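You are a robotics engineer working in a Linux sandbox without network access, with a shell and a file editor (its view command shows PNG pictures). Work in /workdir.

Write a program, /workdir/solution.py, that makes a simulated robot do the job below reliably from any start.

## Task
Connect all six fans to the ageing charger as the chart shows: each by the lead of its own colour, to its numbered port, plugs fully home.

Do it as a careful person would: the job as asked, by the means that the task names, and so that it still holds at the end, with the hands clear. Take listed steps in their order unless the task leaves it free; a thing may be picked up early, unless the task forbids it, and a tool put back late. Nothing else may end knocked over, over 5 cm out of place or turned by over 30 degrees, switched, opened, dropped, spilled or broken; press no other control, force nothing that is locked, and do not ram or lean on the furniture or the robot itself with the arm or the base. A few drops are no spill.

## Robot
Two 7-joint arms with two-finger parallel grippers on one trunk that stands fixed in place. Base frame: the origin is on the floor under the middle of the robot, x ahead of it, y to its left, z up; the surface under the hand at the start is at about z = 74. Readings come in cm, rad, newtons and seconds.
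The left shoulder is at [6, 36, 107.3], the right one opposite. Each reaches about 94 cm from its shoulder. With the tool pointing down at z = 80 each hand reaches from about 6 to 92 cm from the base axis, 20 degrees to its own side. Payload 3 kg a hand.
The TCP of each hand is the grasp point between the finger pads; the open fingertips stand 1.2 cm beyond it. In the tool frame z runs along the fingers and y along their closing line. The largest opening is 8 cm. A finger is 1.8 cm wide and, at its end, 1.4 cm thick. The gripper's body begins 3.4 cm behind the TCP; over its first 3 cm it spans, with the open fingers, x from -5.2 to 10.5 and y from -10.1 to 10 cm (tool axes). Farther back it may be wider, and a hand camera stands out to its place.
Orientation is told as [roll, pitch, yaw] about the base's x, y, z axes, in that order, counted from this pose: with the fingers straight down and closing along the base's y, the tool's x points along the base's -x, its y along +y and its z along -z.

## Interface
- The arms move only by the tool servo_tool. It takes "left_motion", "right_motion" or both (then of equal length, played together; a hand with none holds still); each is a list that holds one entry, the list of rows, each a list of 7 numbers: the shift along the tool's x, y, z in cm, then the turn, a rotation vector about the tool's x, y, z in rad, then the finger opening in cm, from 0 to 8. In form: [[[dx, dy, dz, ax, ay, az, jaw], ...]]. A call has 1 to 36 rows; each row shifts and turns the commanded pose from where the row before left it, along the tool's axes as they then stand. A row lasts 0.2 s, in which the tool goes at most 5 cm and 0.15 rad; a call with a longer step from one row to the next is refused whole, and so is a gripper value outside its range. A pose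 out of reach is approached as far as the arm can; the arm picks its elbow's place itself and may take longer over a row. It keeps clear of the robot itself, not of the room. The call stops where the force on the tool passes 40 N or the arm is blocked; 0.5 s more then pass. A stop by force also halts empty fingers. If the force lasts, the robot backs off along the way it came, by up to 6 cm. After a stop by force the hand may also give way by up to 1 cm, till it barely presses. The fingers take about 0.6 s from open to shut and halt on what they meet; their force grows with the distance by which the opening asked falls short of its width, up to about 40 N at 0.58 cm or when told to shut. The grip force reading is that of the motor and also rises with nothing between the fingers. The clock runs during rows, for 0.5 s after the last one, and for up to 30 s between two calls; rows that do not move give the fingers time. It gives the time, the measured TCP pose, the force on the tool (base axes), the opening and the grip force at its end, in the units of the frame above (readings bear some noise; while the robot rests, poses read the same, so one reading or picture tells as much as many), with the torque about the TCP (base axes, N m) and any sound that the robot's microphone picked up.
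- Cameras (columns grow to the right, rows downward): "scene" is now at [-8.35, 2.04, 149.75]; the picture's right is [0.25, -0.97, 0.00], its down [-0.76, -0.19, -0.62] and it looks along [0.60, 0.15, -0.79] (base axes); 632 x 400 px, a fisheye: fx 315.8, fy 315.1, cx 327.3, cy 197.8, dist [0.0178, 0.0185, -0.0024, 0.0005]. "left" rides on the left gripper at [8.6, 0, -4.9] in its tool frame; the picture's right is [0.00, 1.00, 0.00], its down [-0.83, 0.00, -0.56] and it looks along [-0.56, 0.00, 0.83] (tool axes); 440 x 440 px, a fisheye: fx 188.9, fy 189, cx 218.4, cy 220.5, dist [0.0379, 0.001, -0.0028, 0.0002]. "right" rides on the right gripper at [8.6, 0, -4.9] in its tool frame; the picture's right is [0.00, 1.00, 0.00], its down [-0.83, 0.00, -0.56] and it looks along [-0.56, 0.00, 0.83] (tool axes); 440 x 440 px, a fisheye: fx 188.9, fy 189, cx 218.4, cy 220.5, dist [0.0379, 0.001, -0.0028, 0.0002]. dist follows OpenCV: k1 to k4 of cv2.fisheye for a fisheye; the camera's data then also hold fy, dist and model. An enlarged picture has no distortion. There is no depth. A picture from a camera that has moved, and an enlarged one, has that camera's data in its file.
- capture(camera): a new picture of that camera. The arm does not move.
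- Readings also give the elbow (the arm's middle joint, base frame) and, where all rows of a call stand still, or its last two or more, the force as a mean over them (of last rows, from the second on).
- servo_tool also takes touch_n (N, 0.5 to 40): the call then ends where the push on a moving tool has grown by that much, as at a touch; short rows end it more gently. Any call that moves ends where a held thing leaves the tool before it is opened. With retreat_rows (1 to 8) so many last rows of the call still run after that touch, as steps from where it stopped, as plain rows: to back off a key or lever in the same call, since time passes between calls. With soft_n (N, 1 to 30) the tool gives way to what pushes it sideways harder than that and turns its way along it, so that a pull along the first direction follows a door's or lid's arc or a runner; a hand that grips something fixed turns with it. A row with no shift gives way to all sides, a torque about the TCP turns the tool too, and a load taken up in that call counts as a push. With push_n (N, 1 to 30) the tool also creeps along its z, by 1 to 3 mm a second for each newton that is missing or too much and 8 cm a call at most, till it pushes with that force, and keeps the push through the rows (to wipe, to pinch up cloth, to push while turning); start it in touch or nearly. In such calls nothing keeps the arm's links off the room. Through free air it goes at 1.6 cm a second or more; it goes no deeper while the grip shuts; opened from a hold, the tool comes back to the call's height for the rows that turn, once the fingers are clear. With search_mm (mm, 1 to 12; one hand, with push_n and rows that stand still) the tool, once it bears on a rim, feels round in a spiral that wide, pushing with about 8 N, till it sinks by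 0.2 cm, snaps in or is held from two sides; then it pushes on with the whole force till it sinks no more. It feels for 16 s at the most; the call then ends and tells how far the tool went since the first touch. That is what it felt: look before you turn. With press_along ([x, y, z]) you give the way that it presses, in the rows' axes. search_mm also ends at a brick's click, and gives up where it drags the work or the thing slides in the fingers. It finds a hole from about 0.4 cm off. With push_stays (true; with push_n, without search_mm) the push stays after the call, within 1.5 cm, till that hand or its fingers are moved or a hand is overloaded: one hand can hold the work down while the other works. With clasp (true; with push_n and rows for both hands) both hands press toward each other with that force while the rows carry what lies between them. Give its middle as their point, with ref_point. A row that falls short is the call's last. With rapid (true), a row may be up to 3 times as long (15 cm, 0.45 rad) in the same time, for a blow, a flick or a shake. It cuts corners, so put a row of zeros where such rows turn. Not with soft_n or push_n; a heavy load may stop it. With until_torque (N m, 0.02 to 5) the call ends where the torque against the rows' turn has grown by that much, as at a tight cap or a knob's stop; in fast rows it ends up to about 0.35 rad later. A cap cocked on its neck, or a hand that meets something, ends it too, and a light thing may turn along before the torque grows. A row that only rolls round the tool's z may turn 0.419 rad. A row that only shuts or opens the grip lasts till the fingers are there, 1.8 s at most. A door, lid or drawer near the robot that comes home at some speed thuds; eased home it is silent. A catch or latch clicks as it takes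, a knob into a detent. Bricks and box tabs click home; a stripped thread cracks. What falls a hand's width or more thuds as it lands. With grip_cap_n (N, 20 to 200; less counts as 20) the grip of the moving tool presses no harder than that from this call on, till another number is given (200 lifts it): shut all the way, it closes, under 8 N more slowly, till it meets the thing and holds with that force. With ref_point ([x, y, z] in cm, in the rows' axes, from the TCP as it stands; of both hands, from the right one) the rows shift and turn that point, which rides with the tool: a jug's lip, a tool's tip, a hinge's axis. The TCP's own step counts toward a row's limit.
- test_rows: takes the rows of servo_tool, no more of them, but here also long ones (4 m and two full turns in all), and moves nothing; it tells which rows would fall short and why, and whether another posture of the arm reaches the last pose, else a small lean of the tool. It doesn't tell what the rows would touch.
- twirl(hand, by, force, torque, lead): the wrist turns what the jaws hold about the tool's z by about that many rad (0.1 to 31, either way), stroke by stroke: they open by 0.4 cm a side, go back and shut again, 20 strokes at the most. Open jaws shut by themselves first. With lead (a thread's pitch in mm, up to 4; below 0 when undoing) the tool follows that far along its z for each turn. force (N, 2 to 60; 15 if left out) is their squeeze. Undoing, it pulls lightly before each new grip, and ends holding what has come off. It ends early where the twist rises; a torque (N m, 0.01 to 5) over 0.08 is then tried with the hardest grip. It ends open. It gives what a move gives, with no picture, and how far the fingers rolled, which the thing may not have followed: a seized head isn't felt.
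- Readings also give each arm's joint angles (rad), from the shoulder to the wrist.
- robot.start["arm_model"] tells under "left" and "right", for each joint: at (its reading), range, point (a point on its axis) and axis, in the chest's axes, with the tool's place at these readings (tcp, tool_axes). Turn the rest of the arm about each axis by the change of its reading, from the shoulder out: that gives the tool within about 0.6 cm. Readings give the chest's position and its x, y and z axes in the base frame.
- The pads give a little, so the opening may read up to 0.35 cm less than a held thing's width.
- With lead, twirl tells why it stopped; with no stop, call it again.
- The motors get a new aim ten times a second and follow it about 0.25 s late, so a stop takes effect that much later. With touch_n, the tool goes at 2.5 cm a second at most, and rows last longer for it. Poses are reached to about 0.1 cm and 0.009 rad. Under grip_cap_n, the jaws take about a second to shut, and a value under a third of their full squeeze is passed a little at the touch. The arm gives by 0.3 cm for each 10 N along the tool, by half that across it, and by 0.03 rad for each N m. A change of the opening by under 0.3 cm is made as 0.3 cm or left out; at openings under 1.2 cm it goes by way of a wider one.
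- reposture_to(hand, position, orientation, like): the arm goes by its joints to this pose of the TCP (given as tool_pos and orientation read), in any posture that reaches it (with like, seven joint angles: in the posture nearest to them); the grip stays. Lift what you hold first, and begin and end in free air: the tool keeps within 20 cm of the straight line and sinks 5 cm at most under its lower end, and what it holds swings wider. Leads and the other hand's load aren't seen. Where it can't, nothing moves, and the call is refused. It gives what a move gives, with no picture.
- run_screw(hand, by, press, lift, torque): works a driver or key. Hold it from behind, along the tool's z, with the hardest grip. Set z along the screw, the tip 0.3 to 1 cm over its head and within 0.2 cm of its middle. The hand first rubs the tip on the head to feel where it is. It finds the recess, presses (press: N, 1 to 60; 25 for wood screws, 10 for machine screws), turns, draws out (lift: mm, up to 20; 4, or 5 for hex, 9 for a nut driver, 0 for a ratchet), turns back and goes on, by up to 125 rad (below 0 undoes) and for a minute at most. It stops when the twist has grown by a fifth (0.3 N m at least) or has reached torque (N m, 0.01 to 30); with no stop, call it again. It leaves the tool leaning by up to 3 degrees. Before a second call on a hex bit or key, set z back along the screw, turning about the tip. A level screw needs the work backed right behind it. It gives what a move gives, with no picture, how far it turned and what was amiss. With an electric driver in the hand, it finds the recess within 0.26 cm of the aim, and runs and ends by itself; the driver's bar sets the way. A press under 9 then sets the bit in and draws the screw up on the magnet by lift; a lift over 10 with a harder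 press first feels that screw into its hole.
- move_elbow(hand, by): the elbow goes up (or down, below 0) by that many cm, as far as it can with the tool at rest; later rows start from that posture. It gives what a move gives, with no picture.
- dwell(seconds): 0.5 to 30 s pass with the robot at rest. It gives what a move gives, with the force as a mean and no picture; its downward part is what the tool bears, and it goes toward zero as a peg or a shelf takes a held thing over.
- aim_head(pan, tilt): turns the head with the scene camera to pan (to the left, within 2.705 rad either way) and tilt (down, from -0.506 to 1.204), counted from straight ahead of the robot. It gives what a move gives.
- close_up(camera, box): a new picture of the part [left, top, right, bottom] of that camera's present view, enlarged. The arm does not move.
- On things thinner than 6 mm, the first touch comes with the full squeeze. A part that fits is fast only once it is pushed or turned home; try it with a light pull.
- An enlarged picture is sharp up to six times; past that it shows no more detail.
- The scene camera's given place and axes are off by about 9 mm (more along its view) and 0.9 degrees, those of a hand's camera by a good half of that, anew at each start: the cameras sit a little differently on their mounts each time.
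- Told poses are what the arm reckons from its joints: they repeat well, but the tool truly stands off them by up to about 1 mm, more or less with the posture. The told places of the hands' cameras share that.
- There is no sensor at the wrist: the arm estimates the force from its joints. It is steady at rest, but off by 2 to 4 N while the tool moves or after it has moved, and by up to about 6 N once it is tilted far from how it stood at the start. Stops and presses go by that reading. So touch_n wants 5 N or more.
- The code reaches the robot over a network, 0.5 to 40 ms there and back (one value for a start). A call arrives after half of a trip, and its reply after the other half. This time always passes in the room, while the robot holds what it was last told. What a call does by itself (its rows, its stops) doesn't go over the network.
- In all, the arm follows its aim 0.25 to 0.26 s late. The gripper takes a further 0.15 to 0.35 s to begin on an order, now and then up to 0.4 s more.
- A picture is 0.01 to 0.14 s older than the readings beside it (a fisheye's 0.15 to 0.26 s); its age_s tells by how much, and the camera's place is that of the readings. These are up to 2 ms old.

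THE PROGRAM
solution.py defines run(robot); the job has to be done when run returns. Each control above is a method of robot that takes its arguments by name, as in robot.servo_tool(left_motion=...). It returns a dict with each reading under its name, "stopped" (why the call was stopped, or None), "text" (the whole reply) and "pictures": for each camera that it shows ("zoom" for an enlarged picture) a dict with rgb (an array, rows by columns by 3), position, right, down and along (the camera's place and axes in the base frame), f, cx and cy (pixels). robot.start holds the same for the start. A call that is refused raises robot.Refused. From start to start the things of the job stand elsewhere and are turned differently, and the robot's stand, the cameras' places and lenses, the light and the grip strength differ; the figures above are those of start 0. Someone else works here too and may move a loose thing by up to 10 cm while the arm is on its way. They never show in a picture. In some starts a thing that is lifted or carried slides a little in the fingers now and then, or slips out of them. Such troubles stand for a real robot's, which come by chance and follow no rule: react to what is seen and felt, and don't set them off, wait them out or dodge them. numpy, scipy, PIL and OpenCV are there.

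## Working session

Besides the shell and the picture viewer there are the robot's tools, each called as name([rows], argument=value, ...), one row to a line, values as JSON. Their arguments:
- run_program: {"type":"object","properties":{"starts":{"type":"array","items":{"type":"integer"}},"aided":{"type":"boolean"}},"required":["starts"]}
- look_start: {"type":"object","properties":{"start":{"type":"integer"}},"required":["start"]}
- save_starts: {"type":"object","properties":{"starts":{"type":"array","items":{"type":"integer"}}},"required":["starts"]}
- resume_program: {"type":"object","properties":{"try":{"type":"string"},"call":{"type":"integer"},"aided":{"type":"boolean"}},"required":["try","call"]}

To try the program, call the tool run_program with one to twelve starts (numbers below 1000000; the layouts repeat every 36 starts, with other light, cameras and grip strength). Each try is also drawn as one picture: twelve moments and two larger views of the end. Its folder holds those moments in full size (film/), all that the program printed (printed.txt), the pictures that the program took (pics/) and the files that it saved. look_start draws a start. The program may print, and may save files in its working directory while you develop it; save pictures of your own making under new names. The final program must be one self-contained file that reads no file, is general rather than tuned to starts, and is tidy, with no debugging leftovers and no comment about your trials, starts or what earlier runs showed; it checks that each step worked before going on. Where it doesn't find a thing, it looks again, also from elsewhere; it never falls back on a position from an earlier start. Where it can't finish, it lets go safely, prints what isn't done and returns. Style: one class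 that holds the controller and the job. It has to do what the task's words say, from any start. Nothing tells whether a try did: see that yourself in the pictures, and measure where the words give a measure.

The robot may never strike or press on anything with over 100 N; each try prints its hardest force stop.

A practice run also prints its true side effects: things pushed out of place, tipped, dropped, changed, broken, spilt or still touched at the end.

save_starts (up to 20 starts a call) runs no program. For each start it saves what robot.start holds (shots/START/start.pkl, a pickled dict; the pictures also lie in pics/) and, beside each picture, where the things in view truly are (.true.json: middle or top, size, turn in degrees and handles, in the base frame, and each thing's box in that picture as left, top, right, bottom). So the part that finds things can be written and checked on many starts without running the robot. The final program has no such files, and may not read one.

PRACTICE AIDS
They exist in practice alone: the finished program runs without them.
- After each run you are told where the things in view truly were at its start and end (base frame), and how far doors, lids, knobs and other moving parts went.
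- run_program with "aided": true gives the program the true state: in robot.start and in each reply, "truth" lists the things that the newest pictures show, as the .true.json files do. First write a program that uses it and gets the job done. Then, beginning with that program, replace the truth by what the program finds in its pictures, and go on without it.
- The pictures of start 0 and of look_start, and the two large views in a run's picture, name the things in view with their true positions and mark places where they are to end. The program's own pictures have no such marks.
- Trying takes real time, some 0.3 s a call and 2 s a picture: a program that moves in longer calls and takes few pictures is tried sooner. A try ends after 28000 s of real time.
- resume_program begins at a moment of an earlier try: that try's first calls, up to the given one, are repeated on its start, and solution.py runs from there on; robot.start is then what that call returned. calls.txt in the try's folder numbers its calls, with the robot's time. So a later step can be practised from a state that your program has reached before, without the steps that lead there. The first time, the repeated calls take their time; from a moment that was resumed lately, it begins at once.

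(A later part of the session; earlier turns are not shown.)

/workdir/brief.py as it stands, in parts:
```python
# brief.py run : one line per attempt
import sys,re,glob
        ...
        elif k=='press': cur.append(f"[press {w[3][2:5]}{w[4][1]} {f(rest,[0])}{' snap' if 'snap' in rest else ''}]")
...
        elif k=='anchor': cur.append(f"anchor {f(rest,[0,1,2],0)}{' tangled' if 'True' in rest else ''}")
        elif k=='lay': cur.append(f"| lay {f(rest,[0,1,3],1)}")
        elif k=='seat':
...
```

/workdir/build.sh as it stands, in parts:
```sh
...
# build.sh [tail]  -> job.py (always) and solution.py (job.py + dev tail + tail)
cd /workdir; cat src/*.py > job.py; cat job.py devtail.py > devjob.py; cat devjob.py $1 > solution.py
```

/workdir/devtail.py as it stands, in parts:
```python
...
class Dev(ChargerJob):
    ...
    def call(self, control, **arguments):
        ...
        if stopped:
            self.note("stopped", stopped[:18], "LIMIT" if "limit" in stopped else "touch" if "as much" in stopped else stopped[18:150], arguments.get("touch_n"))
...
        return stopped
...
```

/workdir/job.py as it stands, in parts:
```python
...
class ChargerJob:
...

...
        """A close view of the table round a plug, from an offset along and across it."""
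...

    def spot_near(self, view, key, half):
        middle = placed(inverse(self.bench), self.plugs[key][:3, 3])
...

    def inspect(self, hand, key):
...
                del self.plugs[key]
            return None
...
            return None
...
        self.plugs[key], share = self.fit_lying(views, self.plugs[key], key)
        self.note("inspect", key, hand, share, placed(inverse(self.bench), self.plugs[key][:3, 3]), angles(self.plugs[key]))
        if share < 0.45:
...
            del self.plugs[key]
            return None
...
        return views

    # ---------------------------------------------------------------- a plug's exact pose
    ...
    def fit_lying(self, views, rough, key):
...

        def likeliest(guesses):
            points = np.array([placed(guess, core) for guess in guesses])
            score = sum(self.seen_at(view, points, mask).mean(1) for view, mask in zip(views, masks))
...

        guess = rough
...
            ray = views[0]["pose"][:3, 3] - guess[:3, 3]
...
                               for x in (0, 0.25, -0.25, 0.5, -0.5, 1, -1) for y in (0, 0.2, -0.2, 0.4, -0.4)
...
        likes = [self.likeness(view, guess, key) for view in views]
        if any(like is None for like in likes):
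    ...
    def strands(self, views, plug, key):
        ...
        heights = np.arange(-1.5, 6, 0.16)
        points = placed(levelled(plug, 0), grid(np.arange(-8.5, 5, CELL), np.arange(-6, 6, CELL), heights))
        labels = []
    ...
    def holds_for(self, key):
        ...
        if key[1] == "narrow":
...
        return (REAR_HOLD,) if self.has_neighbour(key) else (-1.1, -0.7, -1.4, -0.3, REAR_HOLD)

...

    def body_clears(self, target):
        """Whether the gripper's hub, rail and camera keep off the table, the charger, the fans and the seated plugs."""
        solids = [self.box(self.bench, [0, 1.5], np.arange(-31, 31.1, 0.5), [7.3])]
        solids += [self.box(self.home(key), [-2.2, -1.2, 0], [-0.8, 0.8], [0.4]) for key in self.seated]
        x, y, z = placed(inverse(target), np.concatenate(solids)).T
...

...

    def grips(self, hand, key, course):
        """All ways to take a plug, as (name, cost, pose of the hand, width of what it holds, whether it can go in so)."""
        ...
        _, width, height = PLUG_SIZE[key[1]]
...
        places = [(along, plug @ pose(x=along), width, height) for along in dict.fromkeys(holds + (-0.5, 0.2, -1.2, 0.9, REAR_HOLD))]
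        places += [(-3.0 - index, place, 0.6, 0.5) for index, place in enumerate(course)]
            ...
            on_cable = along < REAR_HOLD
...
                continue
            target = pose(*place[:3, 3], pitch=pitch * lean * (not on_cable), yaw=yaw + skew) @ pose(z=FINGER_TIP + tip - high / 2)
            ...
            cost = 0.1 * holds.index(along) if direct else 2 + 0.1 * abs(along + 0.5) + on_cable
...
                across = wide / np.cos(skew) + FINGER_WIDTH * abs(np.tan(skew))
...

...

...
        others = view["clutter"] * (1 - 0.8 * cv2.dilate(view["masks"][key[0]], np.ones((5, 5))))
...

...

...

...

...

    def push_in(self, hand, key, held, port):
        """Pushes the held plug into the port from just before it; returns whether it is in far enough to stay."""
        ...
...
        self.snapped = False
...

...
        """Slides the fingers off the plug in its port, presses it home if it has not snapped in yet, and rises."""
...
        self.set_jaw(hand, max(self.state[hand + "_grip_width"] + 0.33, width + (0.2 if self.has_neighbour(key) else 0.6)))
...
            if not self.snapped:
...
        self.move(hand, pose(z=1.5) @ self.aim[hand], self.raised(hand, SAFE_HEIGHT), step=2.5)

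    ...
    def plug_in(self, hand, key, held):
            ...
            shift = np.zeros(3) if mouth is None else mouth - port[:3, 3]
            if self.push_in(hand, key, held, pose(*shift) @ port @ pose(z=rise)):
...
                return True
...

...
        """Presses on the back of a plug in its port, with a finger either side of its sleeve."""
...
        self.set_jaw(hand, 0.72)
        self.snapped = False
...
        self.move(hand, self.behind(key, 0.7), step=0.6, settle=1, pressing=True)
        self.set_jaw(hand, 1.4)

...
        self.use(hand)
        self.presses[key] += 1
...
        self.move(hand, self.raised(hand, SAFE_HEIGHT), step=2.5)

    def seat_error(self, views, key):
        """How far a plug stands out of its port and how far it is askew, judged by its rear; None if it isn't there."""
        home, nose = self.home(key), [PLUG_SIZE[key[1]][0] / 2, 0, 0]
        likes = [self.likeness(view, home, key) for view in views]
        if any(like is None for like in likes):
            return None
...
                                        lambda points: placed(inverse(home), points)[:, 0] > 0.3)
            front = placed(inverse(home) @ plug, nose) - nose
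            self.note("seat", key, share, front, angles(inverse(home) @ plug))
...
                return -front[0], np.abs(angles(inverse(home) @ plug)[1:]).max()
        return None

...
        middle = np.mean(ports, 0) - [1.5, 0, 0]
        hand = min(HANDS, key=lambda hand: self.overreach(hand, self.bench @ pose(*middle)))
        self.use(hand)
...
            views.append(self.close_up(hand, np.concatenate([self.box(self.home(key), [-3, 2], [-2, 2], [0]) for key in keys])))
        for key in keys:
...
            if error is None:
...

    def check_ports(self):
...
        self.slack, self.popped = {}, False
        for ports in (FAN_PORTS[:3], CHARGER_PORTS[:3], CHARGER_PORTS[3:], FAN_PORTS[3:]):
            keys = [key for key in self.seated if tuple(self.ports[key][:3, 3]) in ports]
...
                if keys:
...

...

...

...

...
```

```bash
cd /workdir && rm -rf tmp/src_v3 && cp -r src tmp/src_v3 && python3 - <<'EOF'
def sub(path, old, new, count=1):
    s=open(path).read()
    assert s.count(old)>=1, (path, old)
    open(path,'w').write(s.replace(old,new,count))
def between(path, start, end, new):
    s=open(path).read()
    a=s.index(start); b=s.index(end,a) if end else len(s)
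    open(path,'w').write(s[:a]+new+s[b:])
H='src/00_head.py'; A='src/10_arms.py'; F='src/30_find.py'; T='src/40_fit.py'; G='src/50_grasp.py'; I='src/60_insert.py'; J='src/70_job.py'

sub(H,'def grid(*axes):','''def levelled(matrix, height):
    """The pose, set upright at that height over the table."""
    return pose(*matrix[:2, 3], TABLE_Z + height, yaw=angles(matrix)[2])


def grid(*axes):''')
sub(H,'SAFE_HEIGHT, CARRY_HEIGHT = 10.5, 8.0','SAFE_HEIGHT, CARRY_HEIGHT, LAY_HEIGHT = 10.5, 8.0, 1.4')
sub(A,'        self.presses = collections.Counter()\n','        self.missed = collections.Counter()\n        self.presses = collections.Counter()\n')
sub(A,'    def within_reach(self, hand, target):','''    def wrist_turns(self, hand, target):
        """Whether the last joint's range allows this heading of the hand."""
        x, y, _ = target[:3, 3] - self.shoulders[hand]
        return -3.0 < (angles(target)[2] - np.arctan2(y, x)) * SIDE[hand] < 1.9

    def within_reach(self, hand, target):''')

# ---- finding
between(F,'    def look_at(self','    def spot_near','''    def look_at(self, hand, plug, offset, half, scale=1.0):
        """A close view of the table round a plug, from an offset along and across it."""
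        spot = levelled(plug, 0)
        self.hover(hand, placed(spot, np.multiply([*offset, 15], scale)))
        span = [-half * scale, half * scale]
        return self.read_table(self.close_up(hand, self.box(pose(*placed(spot, [-1.5, 0, 0.5])), span, span, [0])))

''')
between(F,'    def inspect(self',None,'''    def inspect(self, hand, key):
        """Looks at a plug from three places, from farther off if it was missed before; returns the views, or None."""
        expected, scale = self.plugs[key], (1.0, 1.45, 1.2, 1.7)[self.missed[key] % 4]
        if not self.spot_near(self.look_at(hand, expected, (-2, 0), 7, scale), key, 7.5):
            if not self.spot_near(self.look_at(hand, expected, (-3.5, 0), 12, 1.3), key, 16):
                del self.plugs[key]
            return None
        if np.linalg.norm((self.plugs[key] - expected)[:2, 3]) > 2.5:
            return None
        views = [self.look_at(hand, self.plugs[key], offset, 5.3 * scale ** 0.5, scale) for offset in ((-2, 0), (-8, 7.5), (-8, -7.5))]
        self.plugs[key], share = self.fit_lying(views, self.plugs[key], key)
        self.note("inspect", key, hand, share, placed(inverse(self.bench), self.plugs[key][:3, 3]), angles(self.plugs[key]))
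        if share < 0.45:
            self.missed[key] += 1
            del self.plugs[key]
            return None
        self.missed[key] = 0
        return views
''')
between(T,'        def likeliest(guesses):','        likes = [self.likeness(view, guess, key)','''        def likeliest(guesses):
            points = np.array([placed(guess, core) for guess in guesses])
            score = sum(self.seen_at(view, points, mask).mean(1) for view, mask in zip(views, masks))
            return guesses[(score - np.abs(np.array(guesses)[:, 2, :2]) @ [0.4, 0.3]).argmax()]

        guess = rough
        for rises in (np.arange(-0.15, 9, 0.25), np.arange(-0.45, 0.46, 0.15)):
            ray = views[0]["pose"][:3, 3] - guess[:3, 3]
            guess = likeliest([pose(*ray / ray[2] * rise) @ guess @ pose(pitch=pitch) for rise in rises for pitch in (0, 0.25, -0.25, 0.5, -0.5)])
            guess = likeliest([pose(*placed(levelled(guess, guess[2, 3] - TABLE_Z), [x, y, 0]), *angles(guess) + [roll, 0, yaw])
                               for x in (0, 0.25, -0.25, 0.5, -0.5, 1, -1) for y in (0, 0.2, -0.2, 0.4, -0.4)
                               for yaw in (0, 0.15, -0.15, 0.3, -0.3) for roll in (0, 0.7, -0.7)])
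''')

# ---- grasping
sub(G,'points = placed(pose(*plug[:2, 3], TABLE_Z, yaw=angles(plug)[2]), grid(','points = placed(levelled(plug, 0), grid(')
sub(G,'return -0.8, -0.4, -1.2, -0.1\n','return -0.8, -0.4, -1.2, -0.1, -1.55\n')
between(G,'    def body_clears(self','    def grips(self','''    def body_clears(self, target):
        """Whether the gripper's hub, rail and camera keep off the table, the charger, the fans and the seated plugs."""
        solids = [self.box(self.bench, [0, 1.5], np.arange(-31, 31.1, 0.5), [7.3])]
        solids += [self.box(self.home(key), [-2.2, -1.2, 0], [-0.8, 0.8], [0.4]) for key in self.seated]
        x, y, z = placed(inverse(target), np.concatenate(solids)).T
        hub, rail = (np.hypot(x, y) < 5.6) & (z > 4.05), (np.abs(x) < 2) & (np.abs(y) < 10.4) & (z > 3)
        camera = (x < 0) & (x > -11) & (np.abs(y) < 3.5) & (z > 3)
        return not (hub | rail | camera).any() and self.box(target, [-10.5, 2], [-10, 10], [3.2])[:, 2].min() > TABLE_Z + 1.2

    def can_stand(self, hand, target):
        return self.overreach(hand, target) < 1 and self.wrist_turns(hand, target) and self.body_clears(target)

''')
sub(G,'''        holds = self.holds_for(key) if self.reaches_port(hand, key) else ()
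''','''        holds = self.holds_for(key) if self.reaches_port(hand, key) and abs(angles(plug)[0]) < 0.65 else ()
''')
sub(G,'''            if tip == HIGH_TIP and along <= REAR_HOLD or not -2.6 < (yaw + skew) * SIDE[hand] < 1.3:
''','''            if tip == HIGH_TIP and along < -1.5:
''')
sub(G,'if self.body_clears(target) and self.overreach(hand, target) < 1:','if self.can_stand(hand, target):')
sub(G,'''        places = [(along, plug @ pose(x=along), width, height) for''','''        width, height = np.abs(plug[2, [[2, 1], [1, 2]]]) @ [width, height] / np.hypot(*plug[2, 1:3])
        places = [(along, plug @ pose(x=along), width, height) for''')
between(G,'    def free_spot(self',None,'''    def anchor(self, view, key, xs, ys):
        """Follows a loose plug's cable over the bench's table; returns the point that it gets to, and the length up to there."""
        frame, cell, spots = self.bench @ pose(z=0.5), xs[1] - xs[0], grid(xs, ys)
        lead = ndimage.binary_dilation(self.top_view([view], lambda view: view["masks"][key[0]], frame, xs, ys) > 0.15, iterations=2)
        plug = self.on_plane(view, self.project(view, self.plugs[key][:3, 3]), frame[:3, 3], frame[:3, 2])
        away = np.linalg.norm(spots - placed(inverse(frame), plug)[:2], axis=2)
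        front = reached = away <= away.min() + 1
        length = 1.0
        for step in range(int(17 / cell)):
            grown = ndimage.binary_dilation(reached, ndimage.generate_binary_structure(2, 1 + step % 2)) & lead & ~reached
            if grown.any():
                front, reached, length = grown, reached | grown, length + cell
        return spots[front][away[front].argmax()], length

    def free_spot(self, hand, key, target):
        """Where the hand can lay a plug that it takes at this pose: clear of others, with the cable drawn rather than pushed."""
        plug, cell = self.plugs[key], 0.25
        here = placed(inverse(self.bench), plug[:3, 3])
        self.hover(hand, placed(self.bench, [min(here[0] - 10, -20), here[1], 26]))
        view = self.read_table(self.close_up(hand, self.box(self.bench, [-28, -2], here[1] + np.array([-17, 17]), [0])))
        xs, ys = np.arange(-36, -0.5, cell), np.arange(-46, 46, cell)
        anchor, length = self.anchor(view, key, xs, ys)
        tangled = abs(angles(plug)[0]) > 0.4 or here[2] > 2
        others = view["clutter"] * (1 - 0.8 * cv2.dilate(view["masks"][key[0]], np.ones((5, 5))))
        clutter = np.mean([np.abs(self.top_view([view], lambda _: others, self.bench @ pose(z=z), xs, ys)) for z in (0.3, 0.8, 2.2)], 0)
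        spots = grid(xs + 1, ys)
        x, y = np.moveaxis(spots, -1, 0)

        def distance(point):
            return np.linalg.norm(spots - point[:2], axis=2)

        cost = np.interp(x, [-12, -7], [1, 0.5]) * sum(weight * ndimage.uniform_filter(clutter, size, mode="constant", cval=1)
                                                       for size, weight in (((16, 24), 50), ((24, 32), 12)))
        cost += sum(4 * np.exp(-(distance(placed(inverse(self.bench), self.plugs[other][:3, 3])) / 4) ** 2) for other in self.plugs if other != key)
        cost += 0.22 * distance(here) + 0.6 * np.maximum(length + 7 * tangled - distance(anchor), 0) + 0.03 * np.abs(y - self.ports[key][1, 3])
        cost[(x > -7) | (distance(self.ports[key[0], ENDS[key[1] == "wide"]][:, 3]) > 38)] = np.inf
        yaws = np.clip(np.arctan2(y - anchor[1], x - anchor[0]), -np.interp(x, [-12, -7], [1.2, 0.5]), np.interp(x, [-12, -7], [1.2, 0.5]))
        held = inverse(levelled(target, 0)) @ levelled(plug, 0)
        takers = [taker for taker in HANDS if self.reaches_port(taker, key)] or HANDS
        self.note("anchor", anchor, length, tangled)
        self.note("keep", dict(plugs=dict(self.plugs), key=key, target=target, seated=set(self.seated)))
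        for index in np.argsort(cost, axis=None)[:6000]:
            spot = self.bench @ pose(x.flat[index], y.flat[index], LAY_HEIGHT, yaw=yaws.flat[index])
            next_grip = pose(x=0.8) @ spot @ pose(x=-0.8)
            if self.can_stand(hand, spot @ inverse(held)) and any(self.can_stand(taker, next_grip) for taker in takers):
                return spot @ inverse(held)
        return levelled(target, LAY_HEIGHT)

    def lay_down(self, hand, target, height):
        """Carries what the hand holds at that height to a pose on the table, and leaves it there."""
        while not self.body_clears(target):
            target = pose(*-0.5 * self.bench[:3, 0]) @ target
        self.note("lay", placed(inverse(self.bench), target[:3, 3]), angles(target)[2])
        height = max(height, self.aim[hand][2, 3] - TABLE_Z)
        if not self.move(hand, self.raised(hand, height), lifted(target, height), lifted(target, LAY_HEIGHT + 2.5), step=1.5, turn=0.1):
            self.move(hand, target, step=0.3, touch_n=7, settle=1, pressing=True)
        self.let_go(hand)
''')

# ---- insertion
between(I,'    def push_in(self','    def withdraw(self','''    def push_on(self, hand, goal, firmly):
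        """Pushes beyond a pose, if firmly then harder and harder till a plug snaps in; returns how far beyond it the hand got."""
        self.move(hand, goal @ pose(x=0.75), step=0.17, touch_n=27, settle=1, pressing=True)
        for beyond in (1.0, 1.25, 1.45) if firmly else ():
            if not self.snapped and -0.55 < (inverse(goal) @ self.hand_pose(hand))[0, 3] < 0.3:
                self.note("harder", (inverse(goal) @ self.hand_pose(hand))[0, 3], self.force(hand)[0])
                self.move(hand, goal @ pose(x=beyond), step=0.17, settle=2, pressing=True)
        return (inverse(goal) @ self.hand_pose(hand))[0, 3]

    def push_in(self, hand, key, held, port):
        """Pushes the held plug into the port from just before it; returns whether it is in far enough to stay."""
        metal = METAL[key[1]]
        goal = port @ pose(x=-PLUG_SIZE[key[1]][0] / 2) @ inverse(held)

        def at(depth):
            return pose(*port[:3, 0] * depth) @ goal

        self.move(hand, at(-metal - 0.5), step=0.8, settle=2)
        goal = pose(*(at(-metal - 0.5) - self.hand_pose(hand))[:3, 3] * [0, 1, 1]) @ goal
        self.move(hand, at(-metal - 0.3), step=0.17, settle=1, pressing=True)
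        self.snapped = False
        reached = self.push_on(hand, at, True)
        self.note("push", [0.0, 0.0], (inverse(goal) @ self.hand_pose(hand))[:3, 3], self.force(hand), "snap" if self.snapped else None)
        stays = self.snapped
        if not stays and reached > -0.35 and key[1] == "wide":
            seen, _ = self.measure_held(hand, key, held, port)
            stays = seen is not None and reached + seen[0, 3] - held[0, 3] > -0.35
        self.move(hand, at(reached + 0.08 if stays else -metal - 1.5), step=0.5, settle=1, pressing=True)
        return stays

''')
between(I,'    def push_on(self','    def push_in(self','''    def push_on(self, hand, at, firmly):
        """Pushes along the poses at(depth), if firmly then harder and harder till a plug snaps in; returns the depth reached."""
        def reached():
            return (self.hand_pose(hand) - at(0))[:3, 3] @ self.bench[:3, 0]

        self.move(hand, at(0.75), step=0.17, touch_n=27, settle=1, pressing=True)
        for depth in (1.0, 1.25, 1.45):
            if firmly and not self.snapped and -0.55 < reached() < 0.3:
                self.note("harder", reached(), self.force(hand)[0])
                self.move(hand, at(depth), step=0.17, settle=2, pressing=True)
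        return reached()

''')
sub(I,'''            self.snapped = False
            if self.push_in(''','''            if self.push_in(''')
sub(I,'''                self.press_back(hand, key)
        self.move(hand, pose(z=1.5)''','''                self.press_back(hand, key, True)
        self.move(hand, pose(z=1.5)''')
sub(I,'''        if self.has_neighbour(key):
            overlap = FINGER_WIDTH / 2 + length / 2 - held[0, 3]
            self.move(hand, pose(*-self.bench[:3, 0] * (overlap + 0.6)) @ self.aim[hand], step=0.4, settle=1, pressing=True)
''','''        if self.has_neighbour(key) or not self.snapped:
            back = placed(inverse(self.behind(key, 0.9)), self.aim[hand][:3, 3])[0]
            self.move(hand, pose(*-self.bench[:3, 0] * back) @ self.aim[hand], step=0.4, settle=1, pressing=True)
''')
sub(I,'''    def withdraw(self, hand, key, held):''','''    def withdraw(self, hand, key):''')
sub(I,'''        length, width, _ = PLUG_SIZE[key[1]]
        self.set_jaw(hand, max(''','''        width = PLUG_SIZE[key[1]][1]
        self.set_jaw(hand, max(''')
sub(I,'self.withdraw(hand, key, held)','self.withdraw(hand, key)')
between(I,'    def press_back(self','    def seat_error(self','''    def press_back(self, hand, key, firmly):
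        """Presses on the back of a plug in its port, with a finger either side of its sleeve."""
        self.move(hand, self.behind(key, 0.9), step=0.4, settle=1, pressing=True)
        self.set_jaw(hand, 0.72)
        self.snapped = False
        self.push_on(hand, lambda depth: self.behind(key, -depth), firmly)
        self.note("press", key, (inverse(self.behind(key, 0)) @ self.hand_pose(hand))[:3, 3], self.force(hand), "snap" if self.snapped else None)
        self.move(hand, self.behind(key, 0.7), step=0.6, settle=1, pressing=True)
        self.set_jaw(hand, 1.4)

    def press_home(self, hand, key, firmly):
        self.use(hand)
        self.presses[key] += 1
        before = self.behind(key, 1.2)
        if not (self.move(hand, self.raised(hand, SAFE_HEIGHT), lifted(before, SAFE_HEIGHT), before @ pose(z=2.5), jaw=1.6)
                or self.move(hand, before, step=0.4, touch_n=7, settle=1)):
            self.press_back(hand, key, firmly)
        self.move(hand, self.raised(hand, SAFE_HEIGHT), step=2.5)

''')
between(I,'    def seat_error(self',None,'''    def seat_error(self, views, key):
        """How far a plug stands out of its port and how far it is askew, judged by its rear; None if it isn't there."""
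        home, nose = self.home(key), [PLUG_SIZE[key[1]][0] / 2, 0, 0]
        likes = [self.likeness(view, home, key) for view in views]
        if any(like is None for like in likes):
            return None
        for out in (0, 0.55):
            plug, share = self.fit_plug(views, likes, home @ pose(x=-out), key[1], np.array([0.3, 0.1, 0.1, 0.05, 0.1, 0.1]),
                                        lambda points: placed(inverse(home), points)[:, 0] > 0.3)
            front = placed(inverse(home) @ plug, nose) - nose
            self.note("seat", key, share, front, angles(inverse(home) @ plug))
            if share > 0.5 and np.abs(front[1:]).max() < 0.5:
                return -front[0], np.abs(angles(inverse(home) @ plug)[1:]).max()
        return None

    def check_group(self, keys, ports, distance, sides):
        """Looks at the plugs in a group of ports and notes those that need a press; returns those that it doesn't see."""
        middle = np.mean(ports, 0) - [1.5, 0, 0]
        hand = min(HANDS, key=lambda hand: self.overreach(hand, self.bench @ pose(*middle)))
        self.use(hand)
        views, unseen = [], []
        for aside in sides:
            self.hover(hand, placed(self.bench, [-distance, middle[1] + aside, 18]))
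            views.append(self.close_up(hand, np.concatenate([self.box(self.home(key), [-3, 2], [-2, 2], [0]) for key in keys])))
        for key in keys:
            error, leeway = self.seat_error(views, key), 0.04 * self.presses[key]
            if error is None:
                unseen.append(key)
            elif error[0] > 0.14 + leeway or error[1] > 0.06 + leeway:
                self.slack[key] = hand, error[0] > 0.14
        return unseen

    def check_ports(self):
        """Looks at all plugs that should be in, twice where in doubt, and forgets those that aren't."""
        self.slack, self.popped = {}, False
        for ports in (FAN_PORTS[:3], CHARGER_PORTS[:3], CHARGER_PORTS[3:], FAN_PORTS[3:]):
            keys = [key for key in self.seated if tuple(self.ports[key][:3, 3]) in ports]
            for distance, sides in ((6, (-4, 4)), (10, (-7, 7))):
                if keys:
                    keys = self.check_group(keys, ports, distance, sides)
            self.seated.difference_update(keys)
''')

# ---- job
sub(J,'''            pick = self.overreach(hand, self.plugs[key] @ pose(self.holds_for(key)[0], 0, 0.9))
            port = self.overreach(hand, self.home(key))
            return max(pick, port, -4) + 20 * (pick > 0.8) + 10 * (not self.reaches_port(hand, key)) - 1.5 * (hand == self.active) + 0.01 * port
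''','''            grip = levelled(self.plugs[key], LAY_HEIGHT) @ pose(x=self.holds_for(key)[0])
            pick, port = self.overreach(hand, grip), self.overreach(hand, self.home(key))
            faults = 20 * (pick > 0.8) + 15 * (not self.wrist_turns(hand, grip)) + 10 * (not self.reaches_port(hand, key))
            return faults + max(pick, port, -4) - 1.5 * (hand == self.active) + 0.01 * port
''')
between(J,'    def hindrance(self','    def next_plug(self','''    def hindrance(self, key, other):
        """How much plugging in one plug will drag another about, or hang a cable in the way of taking it."""
        port, plug = self.ports[key][:2, 3], inverse(self.bench) @ self.plugs[key]
        way = placed(plug, [-20, 0, 0])[:2] - port
        share = np.linspace(0, 1, 25)[:, None]
        cable = port + (1 - share) ** 2 * [-3, 0] + 2 * share * (1 - share) * [-13, 0] + share ** 2 * way * 22 / np.linalg.norm(way)
        grip = placed(inverse(self.bench) @ self.plugs[other], [-1, 0, 0])[:2]
        hangs = np.exp(-(np.linalg.norm(cable - grip, axis=1).min() / 3.5) ** 2) * np.interp(grip[0], [-14, -9], [2.5, 0.7])
        if key[0] == other[0]:
            drags = 0.13 * max(abs(port[1] - plug[1, 3]) - 5, 0) + 0.3 * (key[1] == "wide")
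        else:
            drags = 0.3 * ((grip[1] - port[1]) * (grip[1] - plug[1, 3]) < 0)
        return hangs + drags * np.interp(grip[0], [-13, -7], [0.8, 1.5])

''')
between(J,'    def connect(self','    def unfinished(self','''    def connect(self, key):
        """Makes one attempt at a plug: puts it in, or lays it where it is easier to take."""
        self.attempts[key] += 1
        hand = self.choose_hand(key)
        self.use(hand)
        views = self.inspect(hand, key)
        if views is None:
            return
        if np.linalg.norm((self.plugs[key] - self.home(key))[:3, 3]) < 1:
            return self.seat(key)
        course, others = self.surroundings(views, key)
        self.note("keep", dict(plug=self.plugs[key], key=key, seated=set(self.seated)))
        grip = self.choose_grip(hand, key, course, others)
        if grip is None:
            return
        name, target, opening, direct = grip
        rest = levelled(target, LAY_HEIGHT) if direct else self.free_spot(hand, key, target)
        if not self.take(hand, key, target, opening, others):
            self.barred[key].add(name)
            return self.let_go(hand)
        lying = inverse(self.hand_pose(hand)) @ self.plugs[key]
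        held = pose(lying[0, 3], 0, lying[2, 3], pitch=angles(lying)[1])
        self.note("took", self.state[hand + "_grip_width"], held[:3, 3])
        ready = direct and self.holding(hand, key[1]) and self.fit_to_push(key, held)
        if ready and self.plug_in(hand, key, held):
            return self.seat(key)
        self.barred[key] = self.barred[key] | {name} if direct else set()
        if self.state[hand + "_grip_width"] < 0.12:
            del self.plugs[key]
            return self.let_go(hand)
        self.plugs[key] = levelled(rest @ inverse(levelled(target, LAY_HEIGHT)) @ self.plugs[key], 0.4)
        self.lay_down(hand, rest, CARRY_HEIGHT if ready else 3.0)

    def seat(self, key):
        self.seated.add(key)
        del self.plugs[key]

''')
sub(J,'''        for key, hand in self.slack.items():
            self.press_home(hand, key)''','''        for key, (hand, firmly) in self.slack.items():
            self.press_home(hand, key, firmly)''')
between(J,'    def put_down(self','    def guarded(self','''    def put_down(self, hand):
        """Leaves whatever the hand holds on the table before the bench."""
        if self.jaw[hand] == 0 and self.state[hand + "_grip_width"] > 0.12:
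            self.move(hand, pose(*-2 * self.bench[:3, 0]) @ self.aim[hand], step=1)
            self.lay_down(hand, levelled(self.aim[hand], LAY_HEIGHT), CARRY_HEIGHT)
        else:
            self.let_go(hand)

''')
sub('devtail.py','''arguments.get("touch_n"))''','''arguments.get("touch_n"))
            if "blocked" in stopped and self.active:
                self.note("joints", self.state[self.active + "_joint angles"], self.state[self.active + "_elbow"])''')
sub('brief.py',"elif k=='lay':","elif k=='harder': cur.append('+')\n        elif k=='anchor': cur.append(f\"anchor {f(rest,[0,1,2],0)}{' tangled' if 'True' in rest else ''}\")\n        elif k=='lay':")
sub('brief.py',"'FAIL|lay|","'FAIL|\\+|lay|")
EOF
./build.sh t3.py; python3 -c "import solution"; cat tmp/g3.py; python3 -m pyflakes job.py 2>&1 | head
```

```text
# refit all inspections in a run
from lv import *
from devjob import *
import sys,re
for run in sys.argv[1:]:
  j=load(run); j.note=lambda *a:None
  for line in open(f'runs/{run}/notes.txt'):
    m=re.match(r"\d+ #(\d+) inspect \('(\w+)', '(\w+)'\) \w+ (\S+) (.*)",line)
    if not m: continue
    c=int(m[1]); key=(m[2],m[3])
    i=[k for k,v in enumerate(j.log) if v['call']==c][0]
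    vs=j.log[i-2:i+1]; j.bench=vs[0]['bench']; j.seated=vs[2].get('seated',set())
    for v in vs: j.read_table(v)
    mid=j.on_plane(vs[0],np.array(vs[0]['rgb'].shape[1::-1])/2,j.bench[:3,3],j.bench[:3,2])
    j.plugs[key]=pose(*mid); ok=j.spot_near(vs[0],key,7.5); plug,sh=j.fit_lying(vs,j.plugs[key],key)
    old=np.array([float(x) for x in re.findall(r"-?\d+\.\d*",m[5])]); new=np.r_[placed(inverse(j.bench),plug[:3,3]),angles(plug)]
    if np.abs(old-new).max()>0.06 or sh<0.8: print(c,key,ok,m[4],round(sh,2),old,new)
python3.13: No module named pyflakes
```

```bash
cd /workdir && wc -l src/*.py && cat src/00_head.py src/10_arms.py
```

```text
   81 src/00_head.py
  184 src/10_arms.py
  187 src/20_survey.py
  153 src/30_find.py
  115 src/40_fit.py
  209 src/50_grasp.py
  161 src/60_insert.py
  132 src/70_job.py
 1222 total
"""Connects six fans to the ageing charger, as the chart behind it shows.

Lengths are in cm. Poses are 4 x 4 matrices with x ahead, y to the left and z up:
the bench's origin lies on the table under the middle of the charger's face, a hand's at its
TCP, a port's in its mouth and a plug's in the middle of its body, with x toward the metal.
"""
import collections
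import functools
import itertools

import cv2
import numpy as np
from scipy import ndimage
from scipy.optimize import least_squares, linear_sum_assignment
from scipy.spatial.transform import Rotation

HANDS = ("left", "right")
SIDE = {"left": 1, "right": -1}
TOOL_AXES = np.diag([-1.0, 1.0, -1.0])
TABLE_Z = 74.0
FINGER_TIP, FINGER_WIDTH, FINGER_THICKNESS, PAD_TOP = 1.2, 1.8, 1.65, 0.6
ENDS = ("wide", "narrow")
PLUG_SIZE = {"wide": (2.6, 1.6, 0.8), "narrow": (2.35, 1.2, 0.65)}
ROUNDING = 0.15
METAL = {"wide": 0.9, "narrow": 0.65}
RECESS = {"wide": 0.0, "narrow": 0.15}
LEAD_COLOURS = {"blue": (0.8, 1.3, 1.85), "yellow": (2.4, 2.0, 0.58), "green": (0.8, 1.55, 1.1),
                "purple": (1.38, 1.02, 1.7), "white": (2.5, 2.35, 2.2), "pink": (2.2, 1.33, 1.5)}
COLOURS = tuple(LEAD_COLOURS)
BARE, ITSELF, UNSEEN = -1, -2, -3
PORT_SIZE = {"wide": (1.33, 0.58), "narrow": (0.96, 0.38)}
CHARGER_PORTS = [(0.0, y, 4.0) for y in (7.5, 4.5, 1.5, -1.5, -4.5, -7.5)]
FAN_PORTS = [(0.0, y, 5.0) for y in (28.5, 21.5, 14.5, -14.5, -21.5, -28.5)]
CHART_X = 15.0
DIGITS = ("15982 99993 24994 02995 02996 01898 01899 01799", "49960 99794 98395 22594 02980 18920 49854 69999",
          "49961 99695 33496 00993 11497 79199 59799 17994", "18981 29991 39891 58593 86593 98896 66798 00295",
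          "99992 89662 79651 69796 23198 79289 59798 16884", "48861 88694 98152 99772 79797 79298 59698 17994")
HEAD_VIEWS = ((0.0, 0.8), (0.3, 0.75), (-0.3, 0.75), (0.0, 0.55), (0.0, 1.0))
CHARGER_VIEWS = ((23, -0.2, 0.7), (18, 0.4, 0.65), (15, -0.2, 1.0), (18, -0.9, 0.65), (27, -0.3, 0.8), (21, 0.1, 0.55), (30, 0, 0.7))
RACK_VIEWS = ((17, 0, 0.6), (20, -0.3, 0.6), (14, 0.2, 0.7))
WRIST_REACH = 70.5
SAFE_HEIGHT, CARRY_HEIGHT, LAY_HEIGHT = 10.5, 8.0, 1.4
STILL = 4
CELL = 0.12
LOW_TIP, HIGH_TIP = 0.12, 0.42
REAR_HOLD = -1.8
ATTEMPTS, ROUNDS = 12, 6


def pose(x=0.0, y=0.0, z=0.0, roll=0.0, pitch=0.0, yaw=0.0):
    matrix = np.eye(4)
    matrix[:3, :3] = Rotation.from_euler("xyz", [roll, pitch, yaw]).as_matrix()
    matrix[:3, 3] = x, y, z
    return matrix


def angles(matrix):
    return Rotation.from_matrix(matrix[:3, :3]).as_euler("xyz")


def placed(matrix, points):
    return np.asarray(points, float) @ matrix[:3, :3].T + matrix[:3, 3]


def inverse(matrix):
    return np.linalg.inv(matrix)


def lifted(matrix, height):
    """The pose, raised to at least that height over the table."""
    return pose(z=max(0, TABLE_Z + height - matrix[2, 3])) @ matrix


def levelled(matrix, height):
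    """The pose, set upright at that height over the table."""
    return pose(*matrix[:2, 3], TABLE_Z + height, yaw=angles(matrix)[2])


def grid(*axes):
    return np.stack(np.meshgrid(*axes, indexing="ij"), -1)


class ChargerJob:
    def __init__(self, robot):
        self.robot = robot
        self.state = robot.start
        self.aim = {hand: self.hand_pose(hand) for hand in HANDS}
        self.jaw = {hand: 8.0 for hand in HANDS}
        self.snapped = self.popped = False
        self.shoulders = {hand: np.add(robot.start["chest position"], robot.start["arm_model"][hand]["point"][0]) for hand in HANDS}
        self.lens = {hand: robot.start["pictures"][hand] for hand in HANDS}
        self.mount = {hand: inverse(self.aim[hand]) @ self.told_pose(self.lens[hand]) for hand in HANDS}
        self.mount_error = {camera: np.eye(4) for camera in HANDS + ("scene",)}
        self.balance = {camera: np.ones(3, np.float32) for camera in self.mount_error}
        self.bench = None
        self.benches = {}
        self.ports = {}
        self.plugs = {}
        self.seated = set()
        self.barred = collections.defaultdict(set)
        self.attempts = collections.Counter()
        self.missed = collections.Counter()
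        self.presses = collections.Counter()
        self.slack = {}
        self.chart = {}
        self.active = None

    # ---------------------------------------------------------------- arms

    def call(self, control, **arguments):
        self.state = getattr(self.robot, control)(**arguments)
        self.snapped |= "snap" in str(self.state.get("heard"))
        self.popped |= "pop" in str(self.state.get("heard"))
        return self.state["stopped"]

    def hand_pose(self, hand):
        return pose(*self.state[hand + "_tool_pos"], *self.state[hand + "_orientation"])

    def force(self, hand):
        return np.array(self.state[hand + "_ft_force"])

    def rows(self, hand, targets, step, turn):
        here, rows = self.aim[hand].copy(), []
        for target in targets:
            shift = target[:3, 3] - here[:3, 3]
            spin = Rotation.from_matrix(here[:3, :3].T @ target[:3, :3]).as_rotvec()
            count = int(max(1, np.ceil(np.linalg.norm(shift) / step), np.ceil(np.linalg.norm(spin) / turn)))
            axes = here[:3, :3]
            for _ in range(count):
                rows.append([*(TOOL_AXES @ axes.T @ shift / count), *(TOOL_AXES @ spin / count), self.jaw[hand]])
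                axes = axes @ Rotation.from_rotvec(spin / count).as_matrix()
            here = target
        return [[float(value) for value in row] for row in rows]

    def move(self, hand, *targets, jaw=None, step=4.8, turn=0.145, settle=0, pressing=False, **options):
        """Moves through the poses; returns why it was stopped, or None."""
        if jaw is not None:
            self.jaw[hand] = float(np.clip(jaw, 0, 8))
        rows = self.rows(hand, targets, step, turn) + [[0.0] * 6 + [self.jaw[hand]]] * settle
        for first in range(0, len(rows), 36):
            stopped = self.call("servo_tool", **{hand + "_motion": [rows[first:first + 36]]}, **options)
            if stopped:
                self.aim[hand] = self.hand_pose(hand)
                return stopped
        if targets:
            self.aim[hand] = targets[-1]
        if pressing or self.arrived(hand):
            return None
        self.call("dwell", seconds=1)
        if self.arrived(hand):
            return None
        self.note("fell short", hand, (inverse(self.aim[hand]) @ self.hand_pose(hand))[:3, 3], angles(inverse(self.aim[hand]) @ self.hand_pose(hand)), self.force(hand))
        self.aim[hand] = self.hand_pose(hand)
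        return "fell short"

    def arrived(self, hand):
        off = inverse(self.aim[hand]) @ self.hand_pose(hand)
        return np.linalg.norm(off[:3, 3]) < 0.5 and np.linalg.norm(angles(off)) < 0.04

    def overreach(self, hand, target):
        """By how much the wrist would have to go beyond its easy reach for this pose."""
        x, y, z = placed(inverse(target), self.shoulders[hand]) - [0, 0, 20.7]
        return np.hypot(np.hypot(x, y) - 8.8, z) - WRIST_REACH

    def wrist_turns(self, hand, target):
        """Whether the last joint's range allows this heading of the hand."""
        x, y, _ = target[:3, 3] - self.shoulders[hand]
        return -3.0 < (angles(target)[2] - np.arctan2(y, x)) * SIDE[hand] < 1.9

    def within_reach(self, hand, target):
        """The pose, drawn toward the arm's own side of the trunk as far as its reach asks."""
        while self.overreach(hand, target) > 0 and target[0, 3] > 30:
            target = pose(-0.4, 0.2 * SIDE[hand]) @ target
        return target

    def set_jaw(self, hand, opening):
        self.move(hand, jaw=opening, settle=1, pressing=True)
        return self.state[hand + "_grip_width"]

    def ease_open(self, hand, opening):
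        """Opens the fingers in small steps; returns why they were stopped, or None."""
        width = self.state[hand + "_grip_width"]
        for step in np.linspace(width, opening, max(1, int((opening - width) / 0.45)) + 1)[1:]:
            if stopped := self.move(hand, jaw=step, settle=1, pressing=True):
                return stopped
        return None

    def raised(self, hand, height):
        return lifted(self.aim[hand], height)

    def park(self, hand):
        self.move(hand, self.raised(hand, 17), pose(44, 47 * SIDE[hand], TABLE_Z + 26))
        if self.active == hand:
            self.active = None

    def use(self, hand):
        if self.active not in (None, hand):
            self.park(self.active)
        self.active = hand
        self.bench = self.benches.get(hand, self.bench)

    # ---------------------------------------------------------------- cameras

    @staticmethod
    def told_pose(picture):
        matrix = np.eye(4)
        axes = np.array([picture["right"], picture["down"], picture["along"]], float).T
        matrix[:3, :3] = Rotation.from_matrix(axes).as_matrix()
        matrix[:3, 3] = picture["position"]
        return matrix

    def as_view(self, camera, picture):
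        view = dict(picture, camera=camera, told=self.told_pose(picture))
        view["pose"] = view["told"] @ self.mount_error[camera]
        if camera in HANDS:
            view["hand"] = view["told"] @ inverse(self.mount[camera])
        return view

    def capture(self, camera):
        return self.as_view(camera, self.robot.capture(camera=camera)["pictures"][camera])

    def close_up(self, camera, points, whole=None):
        """An enlarged view of the part of the room that holds these points."""
        if whole is None:
            whole = dict(self.lens[camera], pose=self.hand_pose(camera) @ self.mount[camera] @ self.mount_error[camera])
        pixels = self.project(whole, np.reshape(points, (-1, 3)))
        size = np.array(whole["rgb"].shape[1::-1])
        low = np.clip(np.floor(pixels.min(0)), 0, size - 24)
        high = np.clip(np.ceil(pixels.max(0)), low + 23, size - 1)
        reply = self.robot.close_up(camera=camera, box=[int(value) for value in (*low, *high)])
        return self.as_view(camera, reply["pictures"]["zoom"])

    @staticmethod
    def project(view, points):
        local = (np.asarray(points, float) - view["pose"][:3, 3]) @ view["pose"][:3, :3]
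        if view.get("model") == "fisheye":
            across = np.maximum(np.linalg.norm(local[..., :2], axis=-1), 1e-9)
            angle = np.arctan2(across, local[..., 2])
            scale = angle * np.polyval([*view["dist"][::-1], 1], angle ** 2) / across
        else:
            scale = 1 / np.maximum(local[..., 2], 1e-3)
        return local[..., :2] * scale[..., None] * [view["f"], view.get("fy", view["f"])] + [view["cx"], view["cy"]]

    @staticmethod
    def on_plane(view, pixels, point, normal):
        """Where the rays through these pixels of an enlarged view meet a plane."""
        pixels = np.asarray(pixels, float)
        local = np.concatenate([(pixels - [view["cx"], view["cy"]]) / view["f"], np.ones_like(pixels[..., :1])], -1)
        rays, origin = local @ view["pose"][:3, :3].T, view["pose"][:3, 3]
        return origin + rays * (((point - origin) @ normal) / (rays @ normal))[..., None]

    @staticmethod
    def sample(image, pixels, outside=0.0):
        pixels = np.asarray(pixels, np.float32)
        flat = pixels.reshape(-1, pixels.shape[-2], 2)
        values = cv2.remap(image, flat[..., 0], flat[..., 1], cv2.INTER_LINEAR, borderValue=(outside,) * 3)
        return values.reshape(pixels.shape[:-1] + image.shape[2:])

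    def seen_at(self, view, points, image=None, outside=0.0):
        image = view["rgb"].astype(np.float32) if image is None else image
        return self.sample(image, self.project(view, points), outside)

    @staticmethod
    def box(frame, xs, ys, zs):
        return placed(frame, grid(xs, ys, zs).reshape(-1, 3))
```

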